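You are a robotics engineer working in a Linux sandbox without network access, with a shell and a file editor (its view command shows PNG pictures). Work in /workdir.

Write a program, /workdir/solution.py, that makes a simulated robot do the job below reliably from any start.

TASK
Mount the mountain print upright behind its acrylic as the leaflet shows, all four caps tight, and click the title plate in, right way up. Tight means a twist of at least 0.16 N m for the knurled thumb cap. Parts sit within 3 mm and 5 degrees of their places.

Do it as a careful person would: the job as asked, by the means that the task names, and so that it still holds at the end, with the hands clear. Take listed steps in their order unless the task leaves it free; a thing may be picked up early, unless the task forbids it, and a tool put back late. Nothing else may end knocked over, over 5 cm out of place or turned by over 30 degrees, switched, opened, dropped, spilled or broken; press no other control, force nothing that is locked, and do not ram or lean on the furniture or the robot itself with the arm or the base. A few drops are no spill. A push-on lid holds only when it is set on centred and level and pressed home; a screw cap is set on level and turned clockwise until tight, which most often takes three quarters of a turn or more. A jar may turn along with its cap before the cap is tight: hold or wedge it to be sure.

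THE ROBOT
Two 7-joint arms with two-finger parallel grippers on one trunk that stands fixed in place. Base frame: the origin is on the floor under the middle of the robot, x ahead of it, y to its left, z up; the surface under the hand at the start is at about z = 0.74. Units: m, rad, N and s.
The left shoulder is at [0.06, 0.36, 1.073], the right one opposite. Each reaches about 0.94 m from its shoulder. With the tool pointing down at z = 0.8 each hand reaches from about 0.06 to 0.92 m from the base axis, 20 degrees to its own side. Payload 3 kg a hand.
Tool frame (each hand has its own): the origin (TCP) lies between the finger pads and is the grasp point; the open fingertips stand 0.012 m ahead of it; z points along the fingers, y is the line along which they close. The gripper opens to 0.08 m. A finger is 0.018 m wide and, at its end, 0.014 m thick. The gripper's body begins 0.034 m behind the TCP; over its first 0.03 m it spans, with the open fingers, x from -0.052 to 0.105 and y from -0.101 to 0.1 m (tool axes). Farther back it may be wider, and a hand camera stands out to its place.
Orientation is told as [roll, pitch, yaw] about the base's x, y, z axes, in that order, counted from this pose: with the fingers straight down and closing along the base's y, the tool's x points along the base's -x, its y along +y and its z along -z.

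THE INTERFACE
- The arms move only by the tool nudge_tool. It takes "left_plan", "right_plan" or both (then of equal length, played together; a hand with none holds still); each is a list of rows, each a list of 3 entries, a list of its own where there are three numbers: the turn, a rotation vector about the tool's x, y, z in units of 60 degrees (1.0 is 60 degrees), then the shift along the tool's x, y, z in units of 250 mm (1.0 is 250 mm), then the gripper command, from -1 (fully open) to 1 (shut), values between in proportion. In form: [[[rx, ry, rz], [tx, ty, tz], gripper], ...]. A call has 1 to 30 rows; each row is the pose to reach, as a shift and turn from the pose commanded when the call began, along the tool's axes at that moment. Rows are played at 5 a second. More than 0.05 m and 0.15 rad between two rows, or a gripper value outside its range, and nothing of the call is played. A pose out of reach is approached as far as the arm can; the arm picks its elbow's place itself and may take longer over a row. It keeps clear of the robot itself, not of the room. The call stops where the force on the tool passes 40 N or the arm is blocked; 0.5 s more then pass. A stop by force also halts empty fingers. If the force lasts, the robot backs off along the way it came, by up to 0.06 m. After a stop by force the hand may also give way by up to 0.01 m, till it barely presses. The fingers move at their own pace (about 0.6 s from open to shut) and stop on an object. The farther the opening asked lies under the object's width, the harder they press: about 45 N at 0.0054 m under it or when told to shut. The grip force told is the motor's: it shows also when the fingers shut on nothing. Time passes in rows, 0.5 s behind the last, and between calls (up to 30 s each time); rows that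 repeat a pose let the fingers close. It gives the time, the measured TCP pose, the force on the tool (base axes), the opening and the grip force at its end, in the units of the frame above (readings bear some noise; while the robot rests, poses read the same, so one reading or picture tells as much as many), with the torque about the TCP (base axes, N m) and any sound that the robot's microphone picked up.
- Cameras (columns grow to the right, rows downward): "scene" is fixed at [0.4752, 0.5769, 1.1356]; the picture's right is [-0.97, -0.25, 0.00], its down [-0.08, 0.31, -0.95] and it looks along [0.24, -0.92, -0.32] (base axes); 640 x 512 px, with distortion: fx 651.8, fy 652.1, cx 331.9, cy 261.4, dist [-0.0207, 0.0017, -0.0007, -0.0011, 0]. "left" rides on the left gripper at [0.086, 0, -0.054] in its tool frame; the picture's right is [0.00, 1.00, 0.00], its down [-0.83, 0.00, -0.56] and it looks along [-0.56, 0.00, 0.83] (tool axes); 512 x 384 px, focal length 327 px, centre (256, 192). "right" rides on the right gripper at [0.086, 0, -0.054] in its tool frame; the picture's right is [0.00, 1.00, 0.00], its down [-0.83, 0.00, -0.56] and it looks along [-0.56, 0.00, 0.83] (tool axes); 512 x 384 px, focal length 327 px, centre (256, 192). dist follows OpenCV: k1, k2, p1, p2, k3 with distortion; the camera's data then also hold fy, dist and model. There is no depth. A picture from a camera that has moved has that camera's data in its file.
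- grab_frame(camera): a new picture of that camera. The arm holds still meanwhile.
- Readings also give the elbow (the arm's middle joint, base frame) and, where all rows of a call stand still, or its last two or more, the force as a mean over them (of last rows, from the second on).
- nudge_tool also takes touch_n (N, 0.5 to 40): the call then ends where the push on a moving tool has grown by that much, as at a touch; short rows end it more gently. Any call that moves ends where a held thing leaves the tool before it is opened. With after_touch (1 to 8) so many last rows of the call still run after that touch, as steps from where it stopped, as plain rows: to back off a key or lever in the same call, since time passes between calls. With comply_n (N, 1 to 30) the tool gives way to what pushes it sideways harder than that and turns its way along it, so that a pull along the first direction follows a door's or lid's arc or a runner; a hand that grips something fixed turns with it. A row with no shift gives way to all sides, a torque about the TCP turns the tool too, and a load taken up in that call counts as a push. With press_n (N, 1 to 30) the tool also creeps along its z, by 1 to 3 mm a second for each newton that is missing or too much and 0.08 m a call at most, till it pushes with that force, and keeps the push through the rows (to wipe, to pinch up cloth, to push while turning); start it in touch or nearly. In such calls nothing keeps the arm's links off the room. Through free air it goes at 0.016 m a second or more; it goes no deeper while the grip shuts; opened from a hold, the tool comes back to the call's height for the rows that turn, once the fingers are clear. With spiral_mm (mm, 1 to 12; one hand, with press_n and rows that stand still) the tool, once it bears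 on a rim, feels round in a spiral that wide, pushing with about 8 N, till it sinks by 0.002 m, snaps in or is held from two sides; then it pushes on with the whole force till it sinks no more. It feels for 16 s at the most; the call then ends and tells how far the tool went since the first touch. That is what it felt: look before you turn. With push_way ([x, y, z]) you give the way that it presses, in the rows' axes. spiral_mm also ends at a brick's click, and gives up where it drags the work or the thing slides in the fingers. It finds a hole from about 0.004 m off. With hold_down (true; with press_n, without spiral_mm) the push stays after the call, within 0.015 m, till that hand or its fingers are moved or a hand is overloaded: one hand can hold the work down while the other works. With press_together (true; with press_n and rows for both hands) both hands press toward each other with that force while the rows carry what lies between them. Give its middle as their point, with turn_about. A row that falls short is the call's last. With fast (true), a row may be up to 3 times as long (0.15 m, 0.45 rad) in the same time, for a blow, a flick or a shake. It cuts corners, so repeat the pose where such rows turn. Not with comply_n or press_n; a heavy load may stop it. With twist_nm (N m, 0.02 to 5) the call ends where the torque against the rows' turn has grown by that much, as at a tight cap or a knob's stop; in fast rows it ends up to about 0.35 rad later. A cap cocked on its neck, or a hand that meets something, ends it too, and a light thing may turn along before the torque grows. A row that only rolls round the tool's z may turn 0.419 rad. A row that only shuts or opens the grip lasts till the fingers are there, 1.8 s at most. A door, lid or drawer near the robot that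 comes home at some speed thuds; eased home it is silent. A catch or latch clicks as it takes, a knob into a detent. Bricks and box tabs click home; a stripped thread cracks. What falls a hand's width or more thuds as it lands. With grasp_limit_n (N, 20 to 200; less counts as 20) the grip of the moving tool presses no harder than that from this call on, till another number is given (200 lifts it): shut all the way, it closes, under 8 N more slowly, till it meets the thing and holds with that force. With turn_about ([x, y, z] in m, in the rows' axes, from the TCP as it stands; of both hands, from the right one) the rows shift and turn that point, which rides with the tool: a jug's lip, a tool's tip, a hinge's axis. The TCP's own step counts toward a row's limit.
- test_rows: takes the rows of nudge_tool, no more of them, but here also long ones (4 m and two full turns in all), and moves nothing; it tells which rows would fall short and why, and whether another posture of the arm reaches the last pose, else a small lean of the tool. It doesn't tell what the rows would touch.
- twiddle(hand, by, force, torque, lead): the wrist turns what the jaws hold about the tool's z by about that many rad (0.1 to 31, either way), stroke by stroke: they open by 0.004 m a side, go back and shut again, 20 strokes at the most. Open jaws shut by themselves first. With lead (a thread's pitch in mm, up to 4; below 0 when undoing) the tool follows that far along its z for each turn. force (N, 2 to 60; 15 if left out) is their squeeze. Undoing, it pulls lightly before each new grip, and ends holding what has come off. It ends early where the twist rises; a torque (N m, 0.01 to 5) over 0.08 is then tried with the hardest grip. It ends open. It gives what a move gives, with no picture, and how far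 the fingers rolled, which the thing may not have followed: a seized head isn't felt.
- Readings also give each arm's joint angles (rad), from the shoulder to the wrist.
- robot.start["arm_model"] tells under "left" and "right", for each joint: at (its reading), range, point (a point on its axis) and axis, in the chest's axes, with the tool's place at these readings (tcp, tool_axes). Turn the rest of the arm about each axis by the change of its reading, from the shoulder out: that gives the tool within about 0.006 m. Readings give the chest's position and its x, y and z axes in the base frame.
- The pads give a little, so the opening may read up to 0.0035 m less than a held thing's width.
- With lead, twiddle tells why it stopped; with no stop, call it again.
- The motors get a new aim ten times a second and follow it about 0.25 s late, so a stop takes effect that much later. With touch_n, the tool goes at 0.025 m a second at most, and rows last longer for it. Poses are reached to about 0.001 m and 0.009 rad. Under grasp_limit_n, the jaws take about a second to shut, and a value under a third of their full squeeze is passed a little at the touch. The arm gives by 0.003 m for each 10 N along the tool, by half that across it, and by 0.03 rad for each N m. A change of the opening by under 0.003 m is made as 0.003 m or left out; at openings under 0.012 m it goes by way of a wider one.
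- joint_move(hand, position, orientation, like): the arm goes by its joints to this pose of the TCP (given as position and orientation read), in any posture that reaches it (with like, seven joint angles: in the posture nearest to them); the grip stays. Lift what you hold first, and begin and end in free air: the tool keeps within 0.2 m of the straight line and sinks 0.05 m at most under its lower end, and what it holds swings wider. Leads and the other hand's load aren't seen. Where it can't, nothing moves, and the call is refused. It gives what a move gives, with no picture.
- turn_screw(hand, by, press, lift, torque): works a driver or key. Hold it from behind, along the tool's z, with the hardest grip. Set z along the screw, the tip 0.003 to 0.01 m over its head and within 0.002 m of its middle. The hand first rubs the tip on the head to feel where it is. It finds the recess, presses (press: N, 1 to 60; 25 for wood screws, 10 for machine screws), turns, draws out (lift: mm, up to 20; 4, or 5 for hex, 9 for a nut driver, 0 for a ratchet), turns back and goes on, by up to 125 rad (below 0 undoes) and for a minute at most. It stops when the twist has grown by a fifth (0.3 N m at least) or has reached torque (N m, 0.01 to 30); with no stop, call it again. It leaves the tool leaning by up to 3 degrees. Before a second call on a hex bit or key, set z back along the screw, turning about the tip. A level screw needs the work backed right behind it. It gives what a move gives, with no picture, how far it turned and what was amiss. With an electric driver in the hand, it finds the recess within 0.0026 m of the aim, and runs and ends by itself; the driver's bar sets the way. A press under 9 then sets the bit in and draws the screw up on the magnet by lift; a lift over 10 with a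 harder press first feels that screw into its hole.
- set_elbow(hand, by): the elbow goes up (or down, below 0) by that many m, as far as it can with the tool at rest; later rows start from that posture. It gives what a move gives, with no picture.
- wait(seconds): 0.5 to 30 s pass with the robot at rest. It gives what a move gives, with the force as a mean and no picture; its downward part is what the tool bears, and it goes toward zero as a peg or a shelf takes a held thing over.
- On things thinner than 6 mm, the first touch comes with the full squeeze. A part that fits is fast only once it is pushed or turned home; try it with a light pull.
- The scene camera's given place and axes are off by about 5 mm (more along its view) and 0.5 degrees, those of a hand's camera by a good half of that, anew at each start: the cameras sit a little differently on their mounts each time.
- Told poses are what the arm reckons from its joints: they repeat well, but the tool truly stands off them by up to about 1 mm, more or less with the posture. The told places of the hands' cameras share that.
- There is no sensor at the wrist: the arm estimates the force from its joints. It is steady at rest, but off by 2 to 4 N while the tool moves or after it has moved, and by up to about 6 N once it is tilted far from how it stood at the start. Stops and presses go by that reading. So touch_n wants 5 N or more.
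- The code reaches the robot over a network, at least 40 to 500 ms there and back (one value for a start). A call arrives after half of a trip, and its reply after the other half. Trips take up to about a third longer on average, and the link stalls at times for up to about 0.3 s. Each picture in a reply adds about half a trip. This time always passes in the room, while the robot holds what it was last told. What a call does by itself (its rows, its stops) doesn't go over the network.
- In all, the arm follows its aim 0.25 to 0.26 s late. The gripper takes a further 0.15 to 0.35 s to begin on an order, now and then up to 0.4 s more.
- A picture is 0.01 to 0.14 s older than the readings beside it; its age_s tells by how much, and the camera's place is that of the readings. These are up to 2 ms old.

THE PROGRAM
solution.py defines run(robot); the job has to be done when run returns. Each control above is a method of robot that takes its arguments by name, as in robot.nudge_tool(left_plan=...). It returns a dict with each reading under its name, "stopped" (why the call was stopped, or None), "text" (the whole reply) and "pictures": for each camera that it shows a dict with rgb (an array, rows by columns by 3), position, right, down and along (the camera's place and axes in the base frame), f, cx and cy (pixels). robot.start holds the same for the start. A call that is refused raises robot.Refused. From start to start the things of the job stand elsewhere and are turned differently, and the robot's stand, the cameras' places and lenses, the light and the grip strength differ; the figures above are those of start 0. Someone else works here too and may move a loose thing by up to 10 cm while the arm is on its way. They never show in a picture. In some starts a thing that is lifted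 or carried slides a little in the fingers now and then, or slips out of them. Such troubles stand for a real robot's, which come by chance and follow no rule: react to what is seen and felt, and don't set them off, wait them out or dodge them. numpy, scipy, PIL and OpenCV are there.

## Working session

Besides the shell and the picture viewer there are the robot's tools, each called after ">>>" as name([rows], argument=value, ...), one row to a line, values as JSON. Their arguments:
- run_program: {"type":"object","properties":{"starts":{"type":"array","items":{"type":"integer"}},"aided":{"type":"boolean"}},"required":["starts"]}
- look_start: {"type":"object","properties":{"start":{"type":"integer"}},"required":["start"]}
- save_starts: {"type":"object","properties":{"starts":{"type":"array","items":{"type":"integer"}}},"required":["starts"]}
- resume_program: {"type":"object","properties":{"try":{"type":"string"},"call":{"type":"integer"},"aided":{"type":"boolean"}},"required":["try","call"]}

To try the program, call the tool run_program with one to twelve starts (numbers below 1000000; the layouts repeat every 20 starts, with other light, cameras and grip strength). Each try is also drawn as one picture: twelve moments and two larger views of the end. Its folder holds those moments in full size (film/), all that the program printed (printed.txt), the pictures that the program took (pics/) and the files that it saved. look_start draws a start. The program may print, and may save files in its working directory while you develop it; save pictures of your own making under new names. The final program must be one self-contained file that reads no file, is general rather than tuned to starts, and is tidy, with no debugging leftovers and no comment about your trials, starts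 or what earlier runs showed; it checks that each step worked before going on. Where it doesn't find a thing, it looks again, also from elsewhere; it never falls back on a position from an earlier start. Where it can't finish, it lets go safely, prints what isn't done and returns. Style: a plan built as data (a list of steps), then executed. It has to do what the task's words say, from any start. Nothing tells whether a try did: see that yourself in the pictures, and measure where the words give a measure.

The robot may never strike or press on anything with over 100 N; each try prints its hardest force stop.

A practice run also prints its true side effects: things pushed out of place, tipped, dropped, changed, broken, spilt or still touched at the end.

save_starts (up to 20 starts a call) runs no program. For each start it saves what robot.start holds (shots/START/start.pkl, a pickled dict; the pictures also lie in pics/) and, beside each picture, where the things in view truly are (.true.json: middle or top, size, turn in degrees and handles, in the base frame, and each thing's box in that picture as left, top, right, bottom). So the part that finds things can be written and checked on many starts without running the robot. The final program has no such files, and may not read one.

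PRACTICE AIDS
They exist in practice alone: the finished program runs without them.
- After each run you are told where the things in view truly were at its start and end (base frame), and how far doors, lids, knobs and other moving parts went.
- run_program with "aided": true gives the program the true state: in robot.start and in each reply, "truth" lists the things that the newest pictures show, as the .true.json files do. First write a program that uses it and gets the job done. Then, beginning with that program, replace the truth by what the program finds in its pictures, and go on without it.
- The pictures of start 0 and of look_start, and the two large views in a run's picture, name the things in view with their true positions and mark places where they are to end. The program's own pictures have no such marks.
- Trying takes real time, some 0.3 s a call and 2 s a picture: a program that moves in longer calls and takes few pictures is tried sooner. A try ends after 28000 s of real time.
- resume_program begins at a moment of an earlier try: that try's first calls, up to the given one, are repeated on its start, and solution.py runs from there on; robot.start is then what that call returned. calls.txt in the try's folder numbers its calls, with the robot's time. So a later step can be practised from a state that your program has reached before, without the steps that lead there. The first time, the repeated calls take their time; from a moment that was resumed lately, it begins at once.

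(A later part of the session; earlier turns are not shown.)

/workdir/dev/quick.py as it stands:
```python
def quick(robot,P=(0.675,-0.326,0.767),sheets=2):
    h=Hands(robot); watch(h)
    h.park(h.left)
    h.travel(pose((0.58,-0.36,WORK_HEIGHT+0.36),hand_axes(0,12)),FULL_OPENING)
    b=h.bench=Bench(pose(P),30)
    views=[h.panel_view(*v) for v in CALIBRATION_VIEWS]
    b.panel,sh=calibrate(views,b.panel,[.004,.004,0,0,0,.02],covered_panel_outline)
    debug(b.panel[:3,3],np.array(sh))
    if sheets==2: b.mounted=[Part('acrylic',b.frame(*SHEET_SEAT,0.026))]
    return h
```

```bash
cd /workdir && cat mk.sh && wc -l src/*
```

```text
#!/bin/bash
cat /workdir/src/*.py /workdir/dev/dbg.py /workdir/dev/quick.py /workdir/dev/$1.py > /workdir/solution.py
   129 src/a_geometry.py
   229 src/b_camera.py
   285 src/c_arm.py
    84 src/d_shapes.py
   115 src/e_search.py
   164 src/f_bench.py
   207 src/g_finders.py
   233 src/h_hands.py
   195 src/i_parts.py
   179 src/j_studs.py
   223 src/k_sheets.py
   101 src/l_title.py
    79 src/m_plan.py
  2223 total
```

```bash
cd /workdir && cat src/a_geometry.py src/b_camera.py src/c_arm.py
```

```text
"""Assemble the stand-off frame: barrels, print, acrylic, caps, title plate."""
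import heapq
import math

import cv2
import numpy as np
from scipy.spatial import ConvexHull
from scipy.spatial.transform import Rotation

# ---------------------------------------------------------------------------
# Sizes of the kit (m). The panel's frame has its origin in the middle of the
# top face, x toward the top of the picture and y to the picture's left.
# ---------------------------------------------------------------------------
PANEL_HALF = (0.110, 0.115)
PANEL_THICK = 0.018
STUDS = ((0.080, 0.080), (0.080, -0.080), (-0.040, 0.080), (-0.040, -0.080))
STUD_RADIUS, STUD_HEIGHT = 0.003, 0.034
TITLE_HOLES = ((-0.085, 0.025), (-0.085, -0.025))
TITLE_HOLE_RADIUS = 0.0025
MAT, TABLE = -PANEL_THICK, -PANEL_THICK - 0.009
BOARD_MIDDLE, BOARD_HALF = (-0.020, 0.0), (0.165, 0.430)
LEAFLET_FOOT, LEAFLET_SLOPE = 0.158, 58
SHEET_HALF, SHEET_THICK = (0.075, 0.095), 0.003
SHEET_HOLE_RADIUS = 0.0038
SHEET_SEAT = (0.020, 0.0)
RESTS, REST_HALF, REST_TOP = (0.030, 0.290), 0.040, MAT + 0.025
BARREL_RADIUS, BARREL_HEIGHT, BORE_RADIUS = 0.009, 0.020, 0.0033
CAP_RADIUS, CAP_HEIGHT = 0.0125, 0.013
TITLE_HALF, TITLE_HEIGHT, TITLE_PINS = (0.011, 0.036), 0.0099, 0.007
TITLE_SEAT = (-0.085, 0.0)
LABEL_HALF, LABEL_RISE = (0.008, 0.033), 0.0007
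STACK_TOP = BARREL_HEIGHT + 2 * SHEET_THICK
SHEETS = ("print", "acrylic")

UP = np.array([0.0, 0.0, 1.0])
FINGERS_DOWN = np.diag([-1.0, 1.0, -1.0])
FINGER_TIP = 0.012
FULL_OPENING = 0.080
rad = math.radians


class Trouble(Exception):
    """A step cannot be finished."""


class Mishap(Trouble):
    """A part has slipped or is not where it was seen; the step can be begun again."""


class NoRoom(Mishap):
    """The hand cannot get at a place."""


def unit(vector):
    vector = np.asarray(vector, float)
    return vector / np.linalg.norm(vector)


def turn(vector):
    """Rotation matrix of a rotation vector."""
    return cv2.Rodrigues(np.asarray(vector, float))[0]


def turn_vector(matrix):
    return Rotation.from_matrix(matrix).as_rotvec()


def about_x(degrees):
    return turn([rad(degrees), 0, 0])


def about_y(degrees):
    return turn([0, rad(degrees), 0])


def about_z(degrees):
    return turn([0, 0, rad(degrees)])


def pose(position=(0, 0, 0), axes=np.eye(3)):
    """4 x 4 transform from a position and a rotation matrix."""
    frame = np.eye(4)
    frame[:3, :3], frame[:3, 3] = axes, position
    return frame


def inverse(frame):
    return pose(-frame[:3, :3].T @ frame[:3, 3], frame[:3, :3].T)


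def apply(frame, points):
    return np.asarray(points, float) @ frame[:3, :3].T + frame[:3, 3]


def shifted(frame, shift):
    return pose(frame[:3, 3] + shift, frame[:3, :3])


def varied(frame, change):
    """The frame moved by change[:3] and turned by change[3:], both along its own axes."""
    return frame @ pose(change[:3], turn(change[3:]))


def distance(one, other):
    return float(np.linalg.norm(one[:3, 3] - other[:3, 3]))


def angle_between(one, other):
    """Degrees between two directions."""
    return math.degrees(math.acos(np.clip(unit(one) @ unit(other), -1, 1)))


def heading(frame):
    """Degrees by which the frame's x axis is turned about the vertical."""
    return math.degrees(math.atan2(frame[1, 0], frame[0, 0]))


def wrapped(degrees):
    return (degrees + 180) % 360 - 180


def swing(start, end):
    """The smallest rotation that takes one direction to another."""
    axis = np.cross(start, end)
    if np.linalg.norm(axis) < 1e-9:
        return np.eye(3)
    return turn(unit(axis) * rad(angle_between(start, end)))


# ---------------------------------------------------------------------------
# Pictures, and fitting the outlines of known shapes to them
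# ---------------------------------------------------------------------------
CAMERA_IN_TOOL = pose([0.086, 0, -0.054],
                      np.array([[0, 1, 0], [-0.8269, 0, -0.5624], [-0.5624, 0, 0.8269]]).T)
LIGHT = (0.33, 0.34, 0.33)
WOOD = (1.0, -1.0, 0.0)
NOT_WOOD = (-0.7, 0.0, 0.7)
GOLD = (0.5, 0.5, -0.3)
ANY_COLOUR = (0.0, 0.0, 0.0)


class Mount:
    """How a hand camera truly sits, relative to where it is said to sit."""

    def __init__(self):
        self.error = np.eye(4)


class View:
    """One picture of a hand camera."""

    def __init__(self, picture, mount, opening):
        axes = np.array([picture["right"], picture["down"], picture["along"]], float).T
        self.told = pose(picture["position"], Rotation.from_matrix(axes).as_matrix())
        self.mount = mount
        self.focal = picture["f"]
        self.centre = np.array([picture["cx"], picture["cy"]]) - 0.5
        self.rgb = np.asarray(picture["rgb"], np.float32)[:, :, :3]
        self.smooth = cv2.GaussianBlur(self.rgb, (0, 0), 0.7)
        self.free = self._free_of_fingers(opening)

    @property
    def camera(self):
        return self.told @ self.mount.error

    @property
    def tool(self):
        return self.told @ inverse(CAMERA_IN_TOOL)

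    def _free_of_fingers(self, opening):
        free = np.zeros(self.rgb.shape[:2], np.uint8)
        free[2:-2, 2:-2] = 1
        to_camera = inverse(CAMERA_IN_TOOL @ self.mount.error)
        sections = ((0.0125, 0, 0.0145), (-0.007, 0, 0.0185), (-0.034, -0.001, 0.028))
        for side in (-1, 1):
            for pair in (sections[:2], sections[1:]):
                corners = [(x, side * (opening / 2 + y), z) for z, *ys in pair for y in ys for x in (-0.0095, 0.0095)]
                hull = cv2.convexHull(np.rint(self.pixels(apply(to_camera, corners))).astype(np.int32))
                cv2.fillConvexPoly(free, hull, 0)
                cv2.polylines(free, [hull], True, 0, 7)
        return free

    def pixels(self, in_camera):
        depth = np.maximum(in_camera[..., 2:], 1e-3)
        return in_camera[..., :2] / depth * self.focal + self.centre

    def project(self, points):
        return self.pixels(apply(inverse(self.camera), points))

    def on_plane(self, pixel, point, normal=UP):
        """Where the ray through a pixel meets a plane."""
        ray = self.camera[:3, :3] @ np.append((np.asarray(pixel) - self.centre) / self.focal, 1.0)
        eye = self.camera[:3, 3]
        return eye + ray * ((point - eye) @ normal) / (ray @ normal)

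    def sample(self, pixels, image=None, method=cv2.INTER_LINEAR):
        """Values of the picture at an array of pixel places with two leading axes."""
        places = np.clip(pixels, -1e4, 1e4).astype(np.float32)
        return cv2.remap(self.smooth if image is None else image, places[..., 0], places[..., 1], method)

    def shows(self, pixels):
        """Which pixel places are in the picture and not behind a finger."""
        column, row = np.rint(np.clip(pixels, -1, 1e4)).astype(int).reshape(-1, 2).T
        height, width = self.free.shape
        seen = self.free[np.clip(row, 0, height - 1), np.clip(column, 0, width - 1)] > 0
        return seen.reshape(pixels.shape[:-1])

    def flatten(self, frame, xs, ys, image=None):
        """The picture laid onto a grid in the frame's x-y plane, and which cells it shows."""
        grid = np.stack(np.broadcast_arrays(xs[:, None], ys[None, :], 0.0), -1)
        pixels = self.project(apply(frame, grid))
        return self.sample(pixels, image), self.shows(pixels)


def edge_points(points, outward, colour, along):
    """Rows of an outline: point, outward direction, edge direction, colour mix that is higher inside."""
    points = np.asarray(points, float)
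    return np.hstack([points] + [np.broadcast_to(np.asarray(v, float), points.shape) for v in (outward, along, colour)])


def segment(start, end, outward, colour, count):
    start, end = np.asarray(start, float), np.asarray(end, float)
    return edge_points(np.linspace(start, end, count), outward, colour, unit(end - start))


def ring(middle, radius, colour, count):
    """A level circle."""
    angles = np.linspace(0, 2 * math.pi, count, endpoint=False)
    outward = np.c_[np.cos(angles), np.sin(angles), np.zeros(count)]
    return edge_points(np.asarray(middle) + radius * outward, outward, colour, np.cross(UP, outward))


def rectangle(half, height, colour, spacing, trim=0.0):
    """The four sides of a level rectangle, without the last `trim` at the corners."""
    sides = []
    for axis in (0, 1):
        for sign in (-1, 1):
            outward, along = np.eye(3)[axis] * sign, np.eye(3)[1 - axis]
            middle, reach = outward * half[axis] + UP * height, half[1 - axis] - trim
            count = int(2 * reach / spacing) + 2
            sides.append(segment(middle - along * reach, middle + along * reach, outward, colour, count))
    return np.vstack(sides)


def flanks(middle, radius, low, high, eye, colour, count):
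    """The two straight silhouette lines of an upright cylinder."""
    toward = np.append(eye[:2] - middle, 0.0)
    across = np.cross(UP, unit(toward))
    lean = min(radius / np.linalg.norm(toward), 0.99)
    lines = []
    for sign in (-1, 1):
        outward = sign * across * math.sqrt(1 - lean ** 2) + unit(toward) * lean
        foot = np.append(middle, 0.0) + outward * radius
        lines.append(segment(foot + UP * low, foot + UP * high, outward, colour, count))
    return np.vstack(lines)


def facing(outline, eye):
    """How squarely the wall under each outline point faces the eye (below 0: turned away)."""
    sight = eye - outline[:, :3]
    return np.sum(sight * outline[:, 3:6], axis=1) / np.linalg.norm(sight, axis=1)


def behind(points, eye, frame, half):
    """Which points are hidden from the eye by a flat rectangle in the frame's x-y plane."""
    points, eye = apply(inverse(frame), points), apply(inverse(frame), eye)
    crosses = points[:, 2] * eye[2] < 0
    share = points[:, 2:] / np.where(crosses, points[:, 2] - eye[2], 1.0)[:, None]
    return crosses & np.all(np.abs(points + (eye - points) * share)[:, :2] < half, axis=1)


def edge_normals(view, to_camera, outline):
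    """Pixel places of outline points, and the outward normals there."""
    pixels = view.pixels(apply(to_camera, outline[:, :3]))
    along = view.pixels(apply(to_camera, outline[:, :3] + 1e-4 * outline[:, 6:9])) - pixels
    outward = view.pixels(apply(to_camera, outline[:, :3] + 1e-4 * outline[:, 3:6])) - pixels
    normals = np.c_[-along[:, 1], along[:, 0]] / (np.linalg.norm(along, axis=1, keepdims=True) + 1e-12)
    return pixels, normals * np.where(np.sum(normals * outward, axis=1) < 0, -1, 1)[:, None]


def edge_steps(view, pixels, normals, colours, offsets):
    """Strength of the expected colour step at several offsets along each normal."""
    places = pixels[:, None] + normals[:, None] * offsets[None, :, None]
    half_step = 0.5 * normals[:, None]
    step = view.sample(places - half_step, method=cv2.INTER_CUBIC) - view.sample(places + half_step, method=cv2.INTER_CUBIC)
    signed = np.einsum("nkc,nc->nk", step, colours)
    unsigned = np.linalg.norm(step, axis=2) / math.sqrt(3)
    return np.where(np.any(colours != 0, axis=1)[:, None], signed, unsigned) * view.shows(places)


class Match:
    """Edges found in one view near an outline that is laid into it."""

    def __init__(self, view, to_camera, outline, reach, least=2.0):
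        self.view = view
        pixels, normals = edge_normals(view, to_camera, outline)
        seen = view.shows(pixels) & (apply(to_camera, outline[:, :3])[:, 2] > 0.02)
        self.expected = int(seen.sum())
        self.points, self.normals, self.found = np.zeros((0, 3)), np.zeros((0, 2)), np.zeros((0, 2))
        self.weights = np.zeros(0)
        if not self.expected:
            return
        outline, pixels, normals = outline[seen], pixels[seen], normals[seen]
        offsets = np.arange(-reach - 0.5, reach + 0.51, 0.5)
        steps = edge_steps(view, pixels, normals, outline[:, 9:], offsets)
        before, here, after = steps[:, :-2], steps[:, 1:-1], steps[:, 2:]
        peaks = np.where((here >= before) & (here > after) & (here > least), here, 0.0)
        best = np.argmax(np.sqrt(peaks) * np.exp(-0.5 * (offsets[1:-1] / reach) ** 2), axis=1)
        pick = np.arange(len(best)), best
        bend = np.minimum(before[pick] - 2 * here[pick] + after[pick], -1e-6)
        offset = offsets[1:-1][best] + 0.25 * (before[pick] - after[pick]) / bend
        good = peaks[pick] > 0
        self.points, self.normals = outline[good, :3], normals[good]
        self.found = (pixels + normals * offset[:, None])[good]
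        self.weights = np.minimum(1.0, peaks[pick][good] / (4 * least))

    def misses(self, to_camera):
        """Pixels by which the outline is off the found edges."""
        return np.sum((self.view.pixels(apply(to_camera, self.points)) - self.found) * self.normals, axis=1)


def solve(views, placed, spread, outline_of, reaches, least=2.0):
    """Adjust parameters, each with a prior spread, until an outline lies on the edges of all views.

    placed(parameters, index) gives the shape's frame in that view's camera frame.
    Returns the parameters and, per view, the share of the outline that lies on an edge.
    """
    spread = np.asarray(spread, float)
    values, free = np.zeros(len(spread)), np.flatnonzero(spread)

    def misses(trial):
        return np.concatenate([match.misses(placed(trial, i)) for i, match in enumerate(matches)])

    for reach in reaches:
        frames = [placed(values, i) for i in range(len(views))]
        matches = [Match(view, frame, outline_of(inverse(frame)[:3, 3]), reach, least) for view, frame in zip(views, frames)]
        trust = np.concatenate([match.weights for match in matches])
        error = misses(values)
        slope = np.array([(misses(values + 1e-6 * np.eye(len(values))[k]) - error) / 1e-6 for k in free]).T
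        slope = slope.reshape(len(error), len(free))
        change = np.zeros(len(free))
        for scale in (reach, reach / 2, reach / 4, reach / 5, reach / 5):
            weight = trust / (1 + ((error + slope @ change) / scale) ** 2) ** 2 / 0.5 ** 2
            normal = slope.T @ (slope * weight[:, None]) + np.diag(spread[free] ** -2.0)
            change = -np.linalg.solve(normal, slope.T @ (weight * error) + values[free] / spread[free] ** 2)
        values[free] += change
    shares = [np.sum(match.weights * (np.abs(match.misses(placed(values, i))) < 0.8)) / max(match.expected, 8)
              for i, match in enumerate(matches)]
    return values, shares


def fit(views, frame, spread, outline_of, reaches=(6, 3, 2, 2), least=2.0):
    """Refine a shape's frame; spread tells how far it may shift and turn along its own axes."""
    to_cameras = [inverse(view.camera) for view in views]
    change, shares = solve(views, lambda values, i: to_cameras[i] @ varied(frame, values), spread, outline_of, reaches, least)
    return varied(frame, change), float(np.mean(shares))


# ---------------------------------------------------------------------------
# The arms
# ---------------------------------------------------------------------------
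SHOULDER = np.array([0.06, 0.36, 1.073])
WRIST_BACK, WRIST_ASIDE, WRIST_REACH = 0.207, 0.088, 0.719
WRIST_MIDDLE, WRIST_ROOM = 45, 150
ARM_RADIUS, ELBOW_ROOM = 0.075, 0.08
SHUT = 0.0


def hand_axes(yaw, lean=0.0):
    """Fingers down, turned by yaw, then leant about the closing line (above 0: the camera rises)."""
    return about_z(yaw) @ about_y(lean) @ FINGERS_DOWN


def camera_pose(eye, target):
    """The tool pose that puts the hand camera at eye, looking at target with a level horizon."""
    along = unit(np.asarray(target) - eye)
    right = unit(np.cross(UP, along))
    return pose(eye, np.c_[right, np.cross(along, right), along]) @ inverse(CAMERA_IN_TOOL)


def looking_at(target, axes, span):
    """The tool pose with these axes whose camera has the target in mid-picture, span away."""
    return pose(target - axes @ apply(CAMERA_IN_TOOL, [0, 0, span]), axes)


class Linkage:
    """An arm's joints, for choosing among the postures that reach a pose."""

    def __init__(self, model, chest):
        self.rest, self.limits = np.array(model["at"]), np.array(model["range"])
        self.easy = np.array([0, 0.3, 0, 2.0, 0, 0.85, self.limits[6].mean()])
        self.points = np.array(model["point"]) + chest
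        self.axes = np.array([unit(axis) for axis in model["axis"]])
        self.tool = pose(np.array(model["tcp"]) + chest, np.array(model["tool_axes"]).T)

    def forward(self, joints):
        """The tool's pose, and a point on each joint's axis with its direction."""
        frame, points, axes = np.eye(4), [], []
        for point, axis, angle in zip(self.points, self.axes, joints - self.rest):
            points.append(apply(frame, point))
            axes.append(frame[:3, :3] @ axis)
            turned = turn(axis * angle)
            frame = frame @ pose(point - turned @ point, turned)
        return frame @ self.tool, np.array(points), np.array(axes)

    def slopes(self, joints):
        tool, points, axes = self.forward(joints)
        return tool, np.vstack([np.cross(axes, tool[:3, 3] - points).T, 0.3 * axes.T])

    def toward(self, joints, target):
        """The nearby joint angles that reach a pose, or come closest to it."""
        for _ in range(4):
            tool, slopes = self.slopes(joints)
            error = np.r_[(target - tool)[:3, 3], 0.3 * turn_vector(target[:3, :3] @ tool[:3, :3].T)]
            joints = joints + slopes.T @ np.linalg.solve(slopes @ slopes.T + 2e-4 * np.eye(6), error)
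        return joints

    def swings(self, joints, target):
        """Postures for the same pose, with the elbow swung to either side."""
        postures = [joints]
        for side in (-1, 1):
            here, way = joints, side * np.linalg.svd(self.slopes(joints)[1])[2][-1]
            for _ in range(20):
                idle = np.linalg.svd(self.slopes(here)[1])[2][-1]
                way = idle * np.sign(idle @ way)
                here = self.toward(here + 0.12 * way, target)
                postures.append(here)
        return postures

    def spare(self, joints):
        """The least angle that is left before a joint's limit."""
        return float(np.min(np.minimum(joints - self.limits[:, 0], self.limits[:, 1] - joints)))

    def elbow_room(self, joints, corner):
        """The gap between the arm and a rack that stands behind and to the right of a corner."""
        _, points, axes = self.forward(joints)
        spine = np.vstack([np.linspace(points[1], points[2], 8), points[3] + np.outer((-0.06, 0, 0.06), axes[3])])
        return float(np.linalg.norm(np.maximum(spine[:, :2] - corner[:2], 0), axis=1).min()) - ARM_RADIUS

    def margin(self, postures, corner):
        """The least elbow room while the joints turn evenly from posture to posture, less any deep sag of the hand."""
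        path = [joints for pair in zip(postures, postures[1:]) for joints in np.linspace(*pair, 9)]
        heights = [self.forward(joints)[0][2, 3] for joints in path]
        sag = min(heights[0], heights[-1]) - min(heights)
        return min([ELBOW_ROOM / 2] + [self.elbow_room(joints, corner) for joints in path]) - max(0.0, sag - 0.015)


class Arm:
    """One arm with its gripper and hand camera."""

    def __init__(self, robot, side):
        self.robot, self.side = robot, side
        self.mirror = 1 if side == "right" else -1
        self.shoulder = SHOULDER * [1, -self.mirror, 1]
        self.mount = Mount()
        self.linkage = Linkage(robot.start["arm_model"][side], np.array(robot.start["chest position"]))
        self.read(robot.start)
        self.asked = min(self.opening, FULL_OPENING)

    def read(self, reply):
        def reading(name):
            return np.array(reply[f"{self.side}_{name}"], float)

        axes = Rotation.from_euler("xyz", reading("orientation")).as_matrix() @ FINGERS_DOWN
        self.tool = self.aim = pose(reading("position"), axes)
        self.opening = float(reading("gripper_width"))
        self.force, self.moment = reading("force"), reading("moment")
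        self.joints = reading("joint angles")
        self.heard = reply.get("heard") or ""
        if "left the tool" in (reply["stopped"] or ""):
            raise Mishap("a part slipped out of the fingers")
        return reply["stopped"]

    def bearing(self, point):
        """Degrees at which a point lies, seen from the shoulder."""
        x, y = (point - self.shoulder)[:2]
        return math.degrees(math.atan2(y, x))

    def stretch(self, tool):
        """How far the wrist has to be from the shoulder for this pose."""
        flange = tool[:3, 3] - WRIST_BACK * tool[:3, 2] - self.shoulder
        along = flange @ tool[:3, 2]
        return math.hypot(np.linalg.norm(flange - along * tool[:3, 2]) - WRIST_ASIDE, along)

    def winding(self, tool):
        """The hand's lean as a rotation vector, and its yaw counted from the middle of the wrist's range."""
        lean = swing(-UP, tool[:3, 2])
        yaw = heading(lean.T @ tool[:3, :3] @ FINGERS_DOWN)
        return turn_vector(lean), wrapped(yaw - self.bearing(tool[:3, 3]) - self.mirror * WRIST_MIDDLE)

    def within_range(self, tool):
        return self.stretch(tool) < WRIST_REACH and abs(self.winding(tool)[1]) < WRIST_ROOM

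    def eased(self, tool):
        """A pose at the very end of the arm's reach, leant outward by the degree or two that brings it well within."""
        lean = (self.stretch(tool) - WRIST_REACH + 0.003) / WRIST_BACK
        if not 0 < lean < rad(2):
            return tool
        return pose(tool[:3, 3], turn(lean * unit(np.cross(tool[:3, 3] - self.shoulder, UP))) @ tool[:3, :3])

    def line(self, start, end, step=0.03, twist=0.11):
        """Poses along a straight line; the hand turns the way round that the wrist has room for."""
        ends = []
        for tool in (start, end):
            lean, wound = self.winding(tool)
            ends.append(np.r_[tool[:3, 3], lean, rad(wound + self.bearing(tool[:3, 3]) + self.mirror * WRIST_MIDDLE)])
        change = ends[1] - ends[0]
        if np.linalg.norm(turn_vector(start[:3, :3].T @ end[:3, :3])) < 0.3:
            change[6] = rad(wrapped(math.degrees(change[6])))
        count = max(1, math.ceil(np.linalg.norm(change[:3]) / step), math.ceil(np.linalg.norm(change[3:]) / twist))
        states = [ends[0] + change * k / count for k in range(1, count + 1)]
        return [pose(s[:3], turn(s[3:6]) @ turn(UP * s[6]) @ FINGERS_DOWN) for s in states]

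    def route(self, waypoints, step=0.03, twist=0.11):
        """Poses from where the tool stands through all waypoints."""
        return [tool for start, end in zip([self.tool] + waypoints, waypoints) for tool in self.line(start, end, step, twist)]

    def _plan(self, poses, openings=None):
        back = inverse(self.aim)
        grips = np.clip(1 - 2 * np.broadcast_to(self.asked if openings is None else openings, len(poses)) / FULL_OPENING, -1, 1)
        rows = [[(turn_vector((back @ tool)[:3, :3]) / rad(60)).tolist(), ((back @ tool)[:3, 3] / 0.25).tolist(), float(grip)]
                for tool, grip in zip(poses, grips)]
        return {f"{self.side}_plan": rows}

    def play(self, poses, opening=None, **options):
        """Run through poses, counted from the last aim, with one opening or one for each.

        Returns why the arm stopped, or None.
        """
        openings = np.broadcast_to(self.asked if opening is None else opening, len(poses))
        self.asked = float(openings[-1])
        for first in range(0, len(poses), 30):
            part = poses[first:first + 30]
            stopped = self.read(self.robot.nudge_tool(**self._plan(part, openings[first:first + 30]), **options))
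            if stopped:
                return stopped
            if "press_n" not in options and "comply_n" not in options:
                self.aim = part[-1]
        return None

    def move(self, *waypoints, opening=None, step=0.03, twist=0.11, **options):
        """Go from where the tool is measured to stand. Returns why the arm stopped, or None."""
        self.aim = self.tool
        poses = self.route(list(waypoints), step, twist)
        return self.play(poses + poses[-1:], opening, **options)

    def go(self, *waypoints, opening=None, step=0.03, twist=0.11):
        """Move through free air; after a stop, go on slowly toward the last waypoints."""
        waypoints = list(waypoints)
        for _ in range(3):
            start = self.tool
            stopped = self.move(*waypoints, opening=opening, step=step, twist=twist)
            if not stopped:
                return
            detours = [distance(a, self.tool) + distance(self.tool, b) - distance(a, b)
                       for a, b in zip([start] + waypoints, waypoints)]
            waypoints, step, twist = waypoints[int(np.argmin(detours)):], step / 2, twist / 2
        raise Trouble(f"the {self.side} arm was stopped: {stopped}")

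    def joints_after(self, joints, target):
        """Joint angles after a straight move from a posture to a pose."""
        for tool in self.line(self.linkage.forward(joints)[0], target, 0.06, 0.2):
            joints = self.linkage.toward(joints, tool)
        return joints

    def posture(self, target, corner):
        """Joint angles for a pose, with the elbow high but well clear of the rack at a corner."""
        linkage = self.linkage

        def price(angles):
            return (30 * max(0.0, ELBOW_ROOM - linkage.elbow_room(angles, corner)) + 3 * max(0.0, 0.3 - linkage.spare(angles))
                    + 0.1 * angles[2] ** 2 - 3 * linkage.forward(angles)[1][3, 2])

        return min(linkage.swings(self.joints_after(linkage.easy, target), target), key=price)

    def reaches(self, above, target, corner):
        """Whether the joints allow a pose, and the straight way from there to another."""
        joints = self.posture(above, corner)
        for tool in [above] + self.line(above, target):
            joints = self.linkage.toward(joints, tool)
            if self.linkage.spare(joints) < 0.08 or distance(self.linkage.forward(joints)[0], tool) > 0.001:
                return False
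        return self.linkage.elbow_room(joints, corner) > ELBOW_ROOM / 2

    def follows(self, waypoints, corner):
        """Whether the arm can go through waypoints as it stands, without swinging its elbow first."""
        joints, least = self.joints, min(ELBOW_ROOM / 2, self.linkage.elbow_room(self.joints, corner) - 0.005)
        for tool in self.route(waypoints):
            joints = self.linkage.toward(joints, tool)
            if self.linkage.spare(joints) < 0.05 or self.linkage.elbow_room(joints, corner) < least:
                return False
        return True

    def swing_to(self, target, corner):
        """Go to a pose in free air by the joints, with the elbow clear on the way and at the end."""
        def margin(stages):
            return self.linkage.margin([self.joints] + [joints for _, joints in stages], corner)

        stages = [(target, self.posture(target, corner))]
        if margin(stages) < ELBOW_ROOM / 2:
            stops = [(tool, joints) for tool in (self.tool, target)
                     for joints in self.linkage.swings(self.joints_after(self.joints, tool), tool)[::2]]
            stages = max([stages] + [[stop] + stages for stop in stops if self.linkage.spare(stop[1]) > 0.1], key=margin)
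            debug('DETOUR', len(stages), margin(stages))
        for tool, joints in stages:
            orientation = Rotation.from_matrix(tool[:3, :3] @ FINGERS_DOWN).as_euler("xyz")
            try:
                stopped = self.read(self.robot.joint_move(hand=self.side, position=tool[:3, 3].tolist(),
                                                          orientation=orientation.tolist(), like=joints.tolist()))
            except self.robot.Refused as refusal:
                debug('REFUSED', refusal)
                stopped = self.move(tool)
            if stopped:
                raise Mishap(f"the {self.side} arm was stopped on its way")

    def settle(self, target, tolerance=0.0003):
        """Take out the small error that a move leaves."""
        for _ in range(3):
            error = inverse(self.tool) @ target
            if np.linalg.norm(error[:3, 3]) < tolerance and np.linalg.norm(turn_vector(error[:3, :3])) < 10 * tolerance:
                return
            self.move(target)

    def grip(self, opening, **options):
        """Move only the fingers."""
        self.play([self.aim] * 3, opening, **options)

    def twiddle(self, angle, pitch):
        """Roll the held part about the tool's z, stroke by stroke, following a thread. Returns the angle that is left."""
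        reply = self.robot.twiddle(hand=self.side, by=angle, force=15, lead=math.copysign(1000 * pitch, angle))
        stopped = self.read(reply)
        self.asked = self.opening
        debug('   twiddle', round(angle, 1), reply.get('fingers rolled'), reply.get('strokes'), round(self.winding(self.tool)[1]), (stopped or '')[:60])
        return 0.0 if stopped else angle - reply["fingers rolled"]

    def holds(self, width):
        return -min(0.0045, width / 2) < self.opening - width < 0.002

    def look(self):
        picture = self.robot.grab_frame(camera=self.side)["pictures"][self.side]
        return View(picture, self.mount, self.opening)
```

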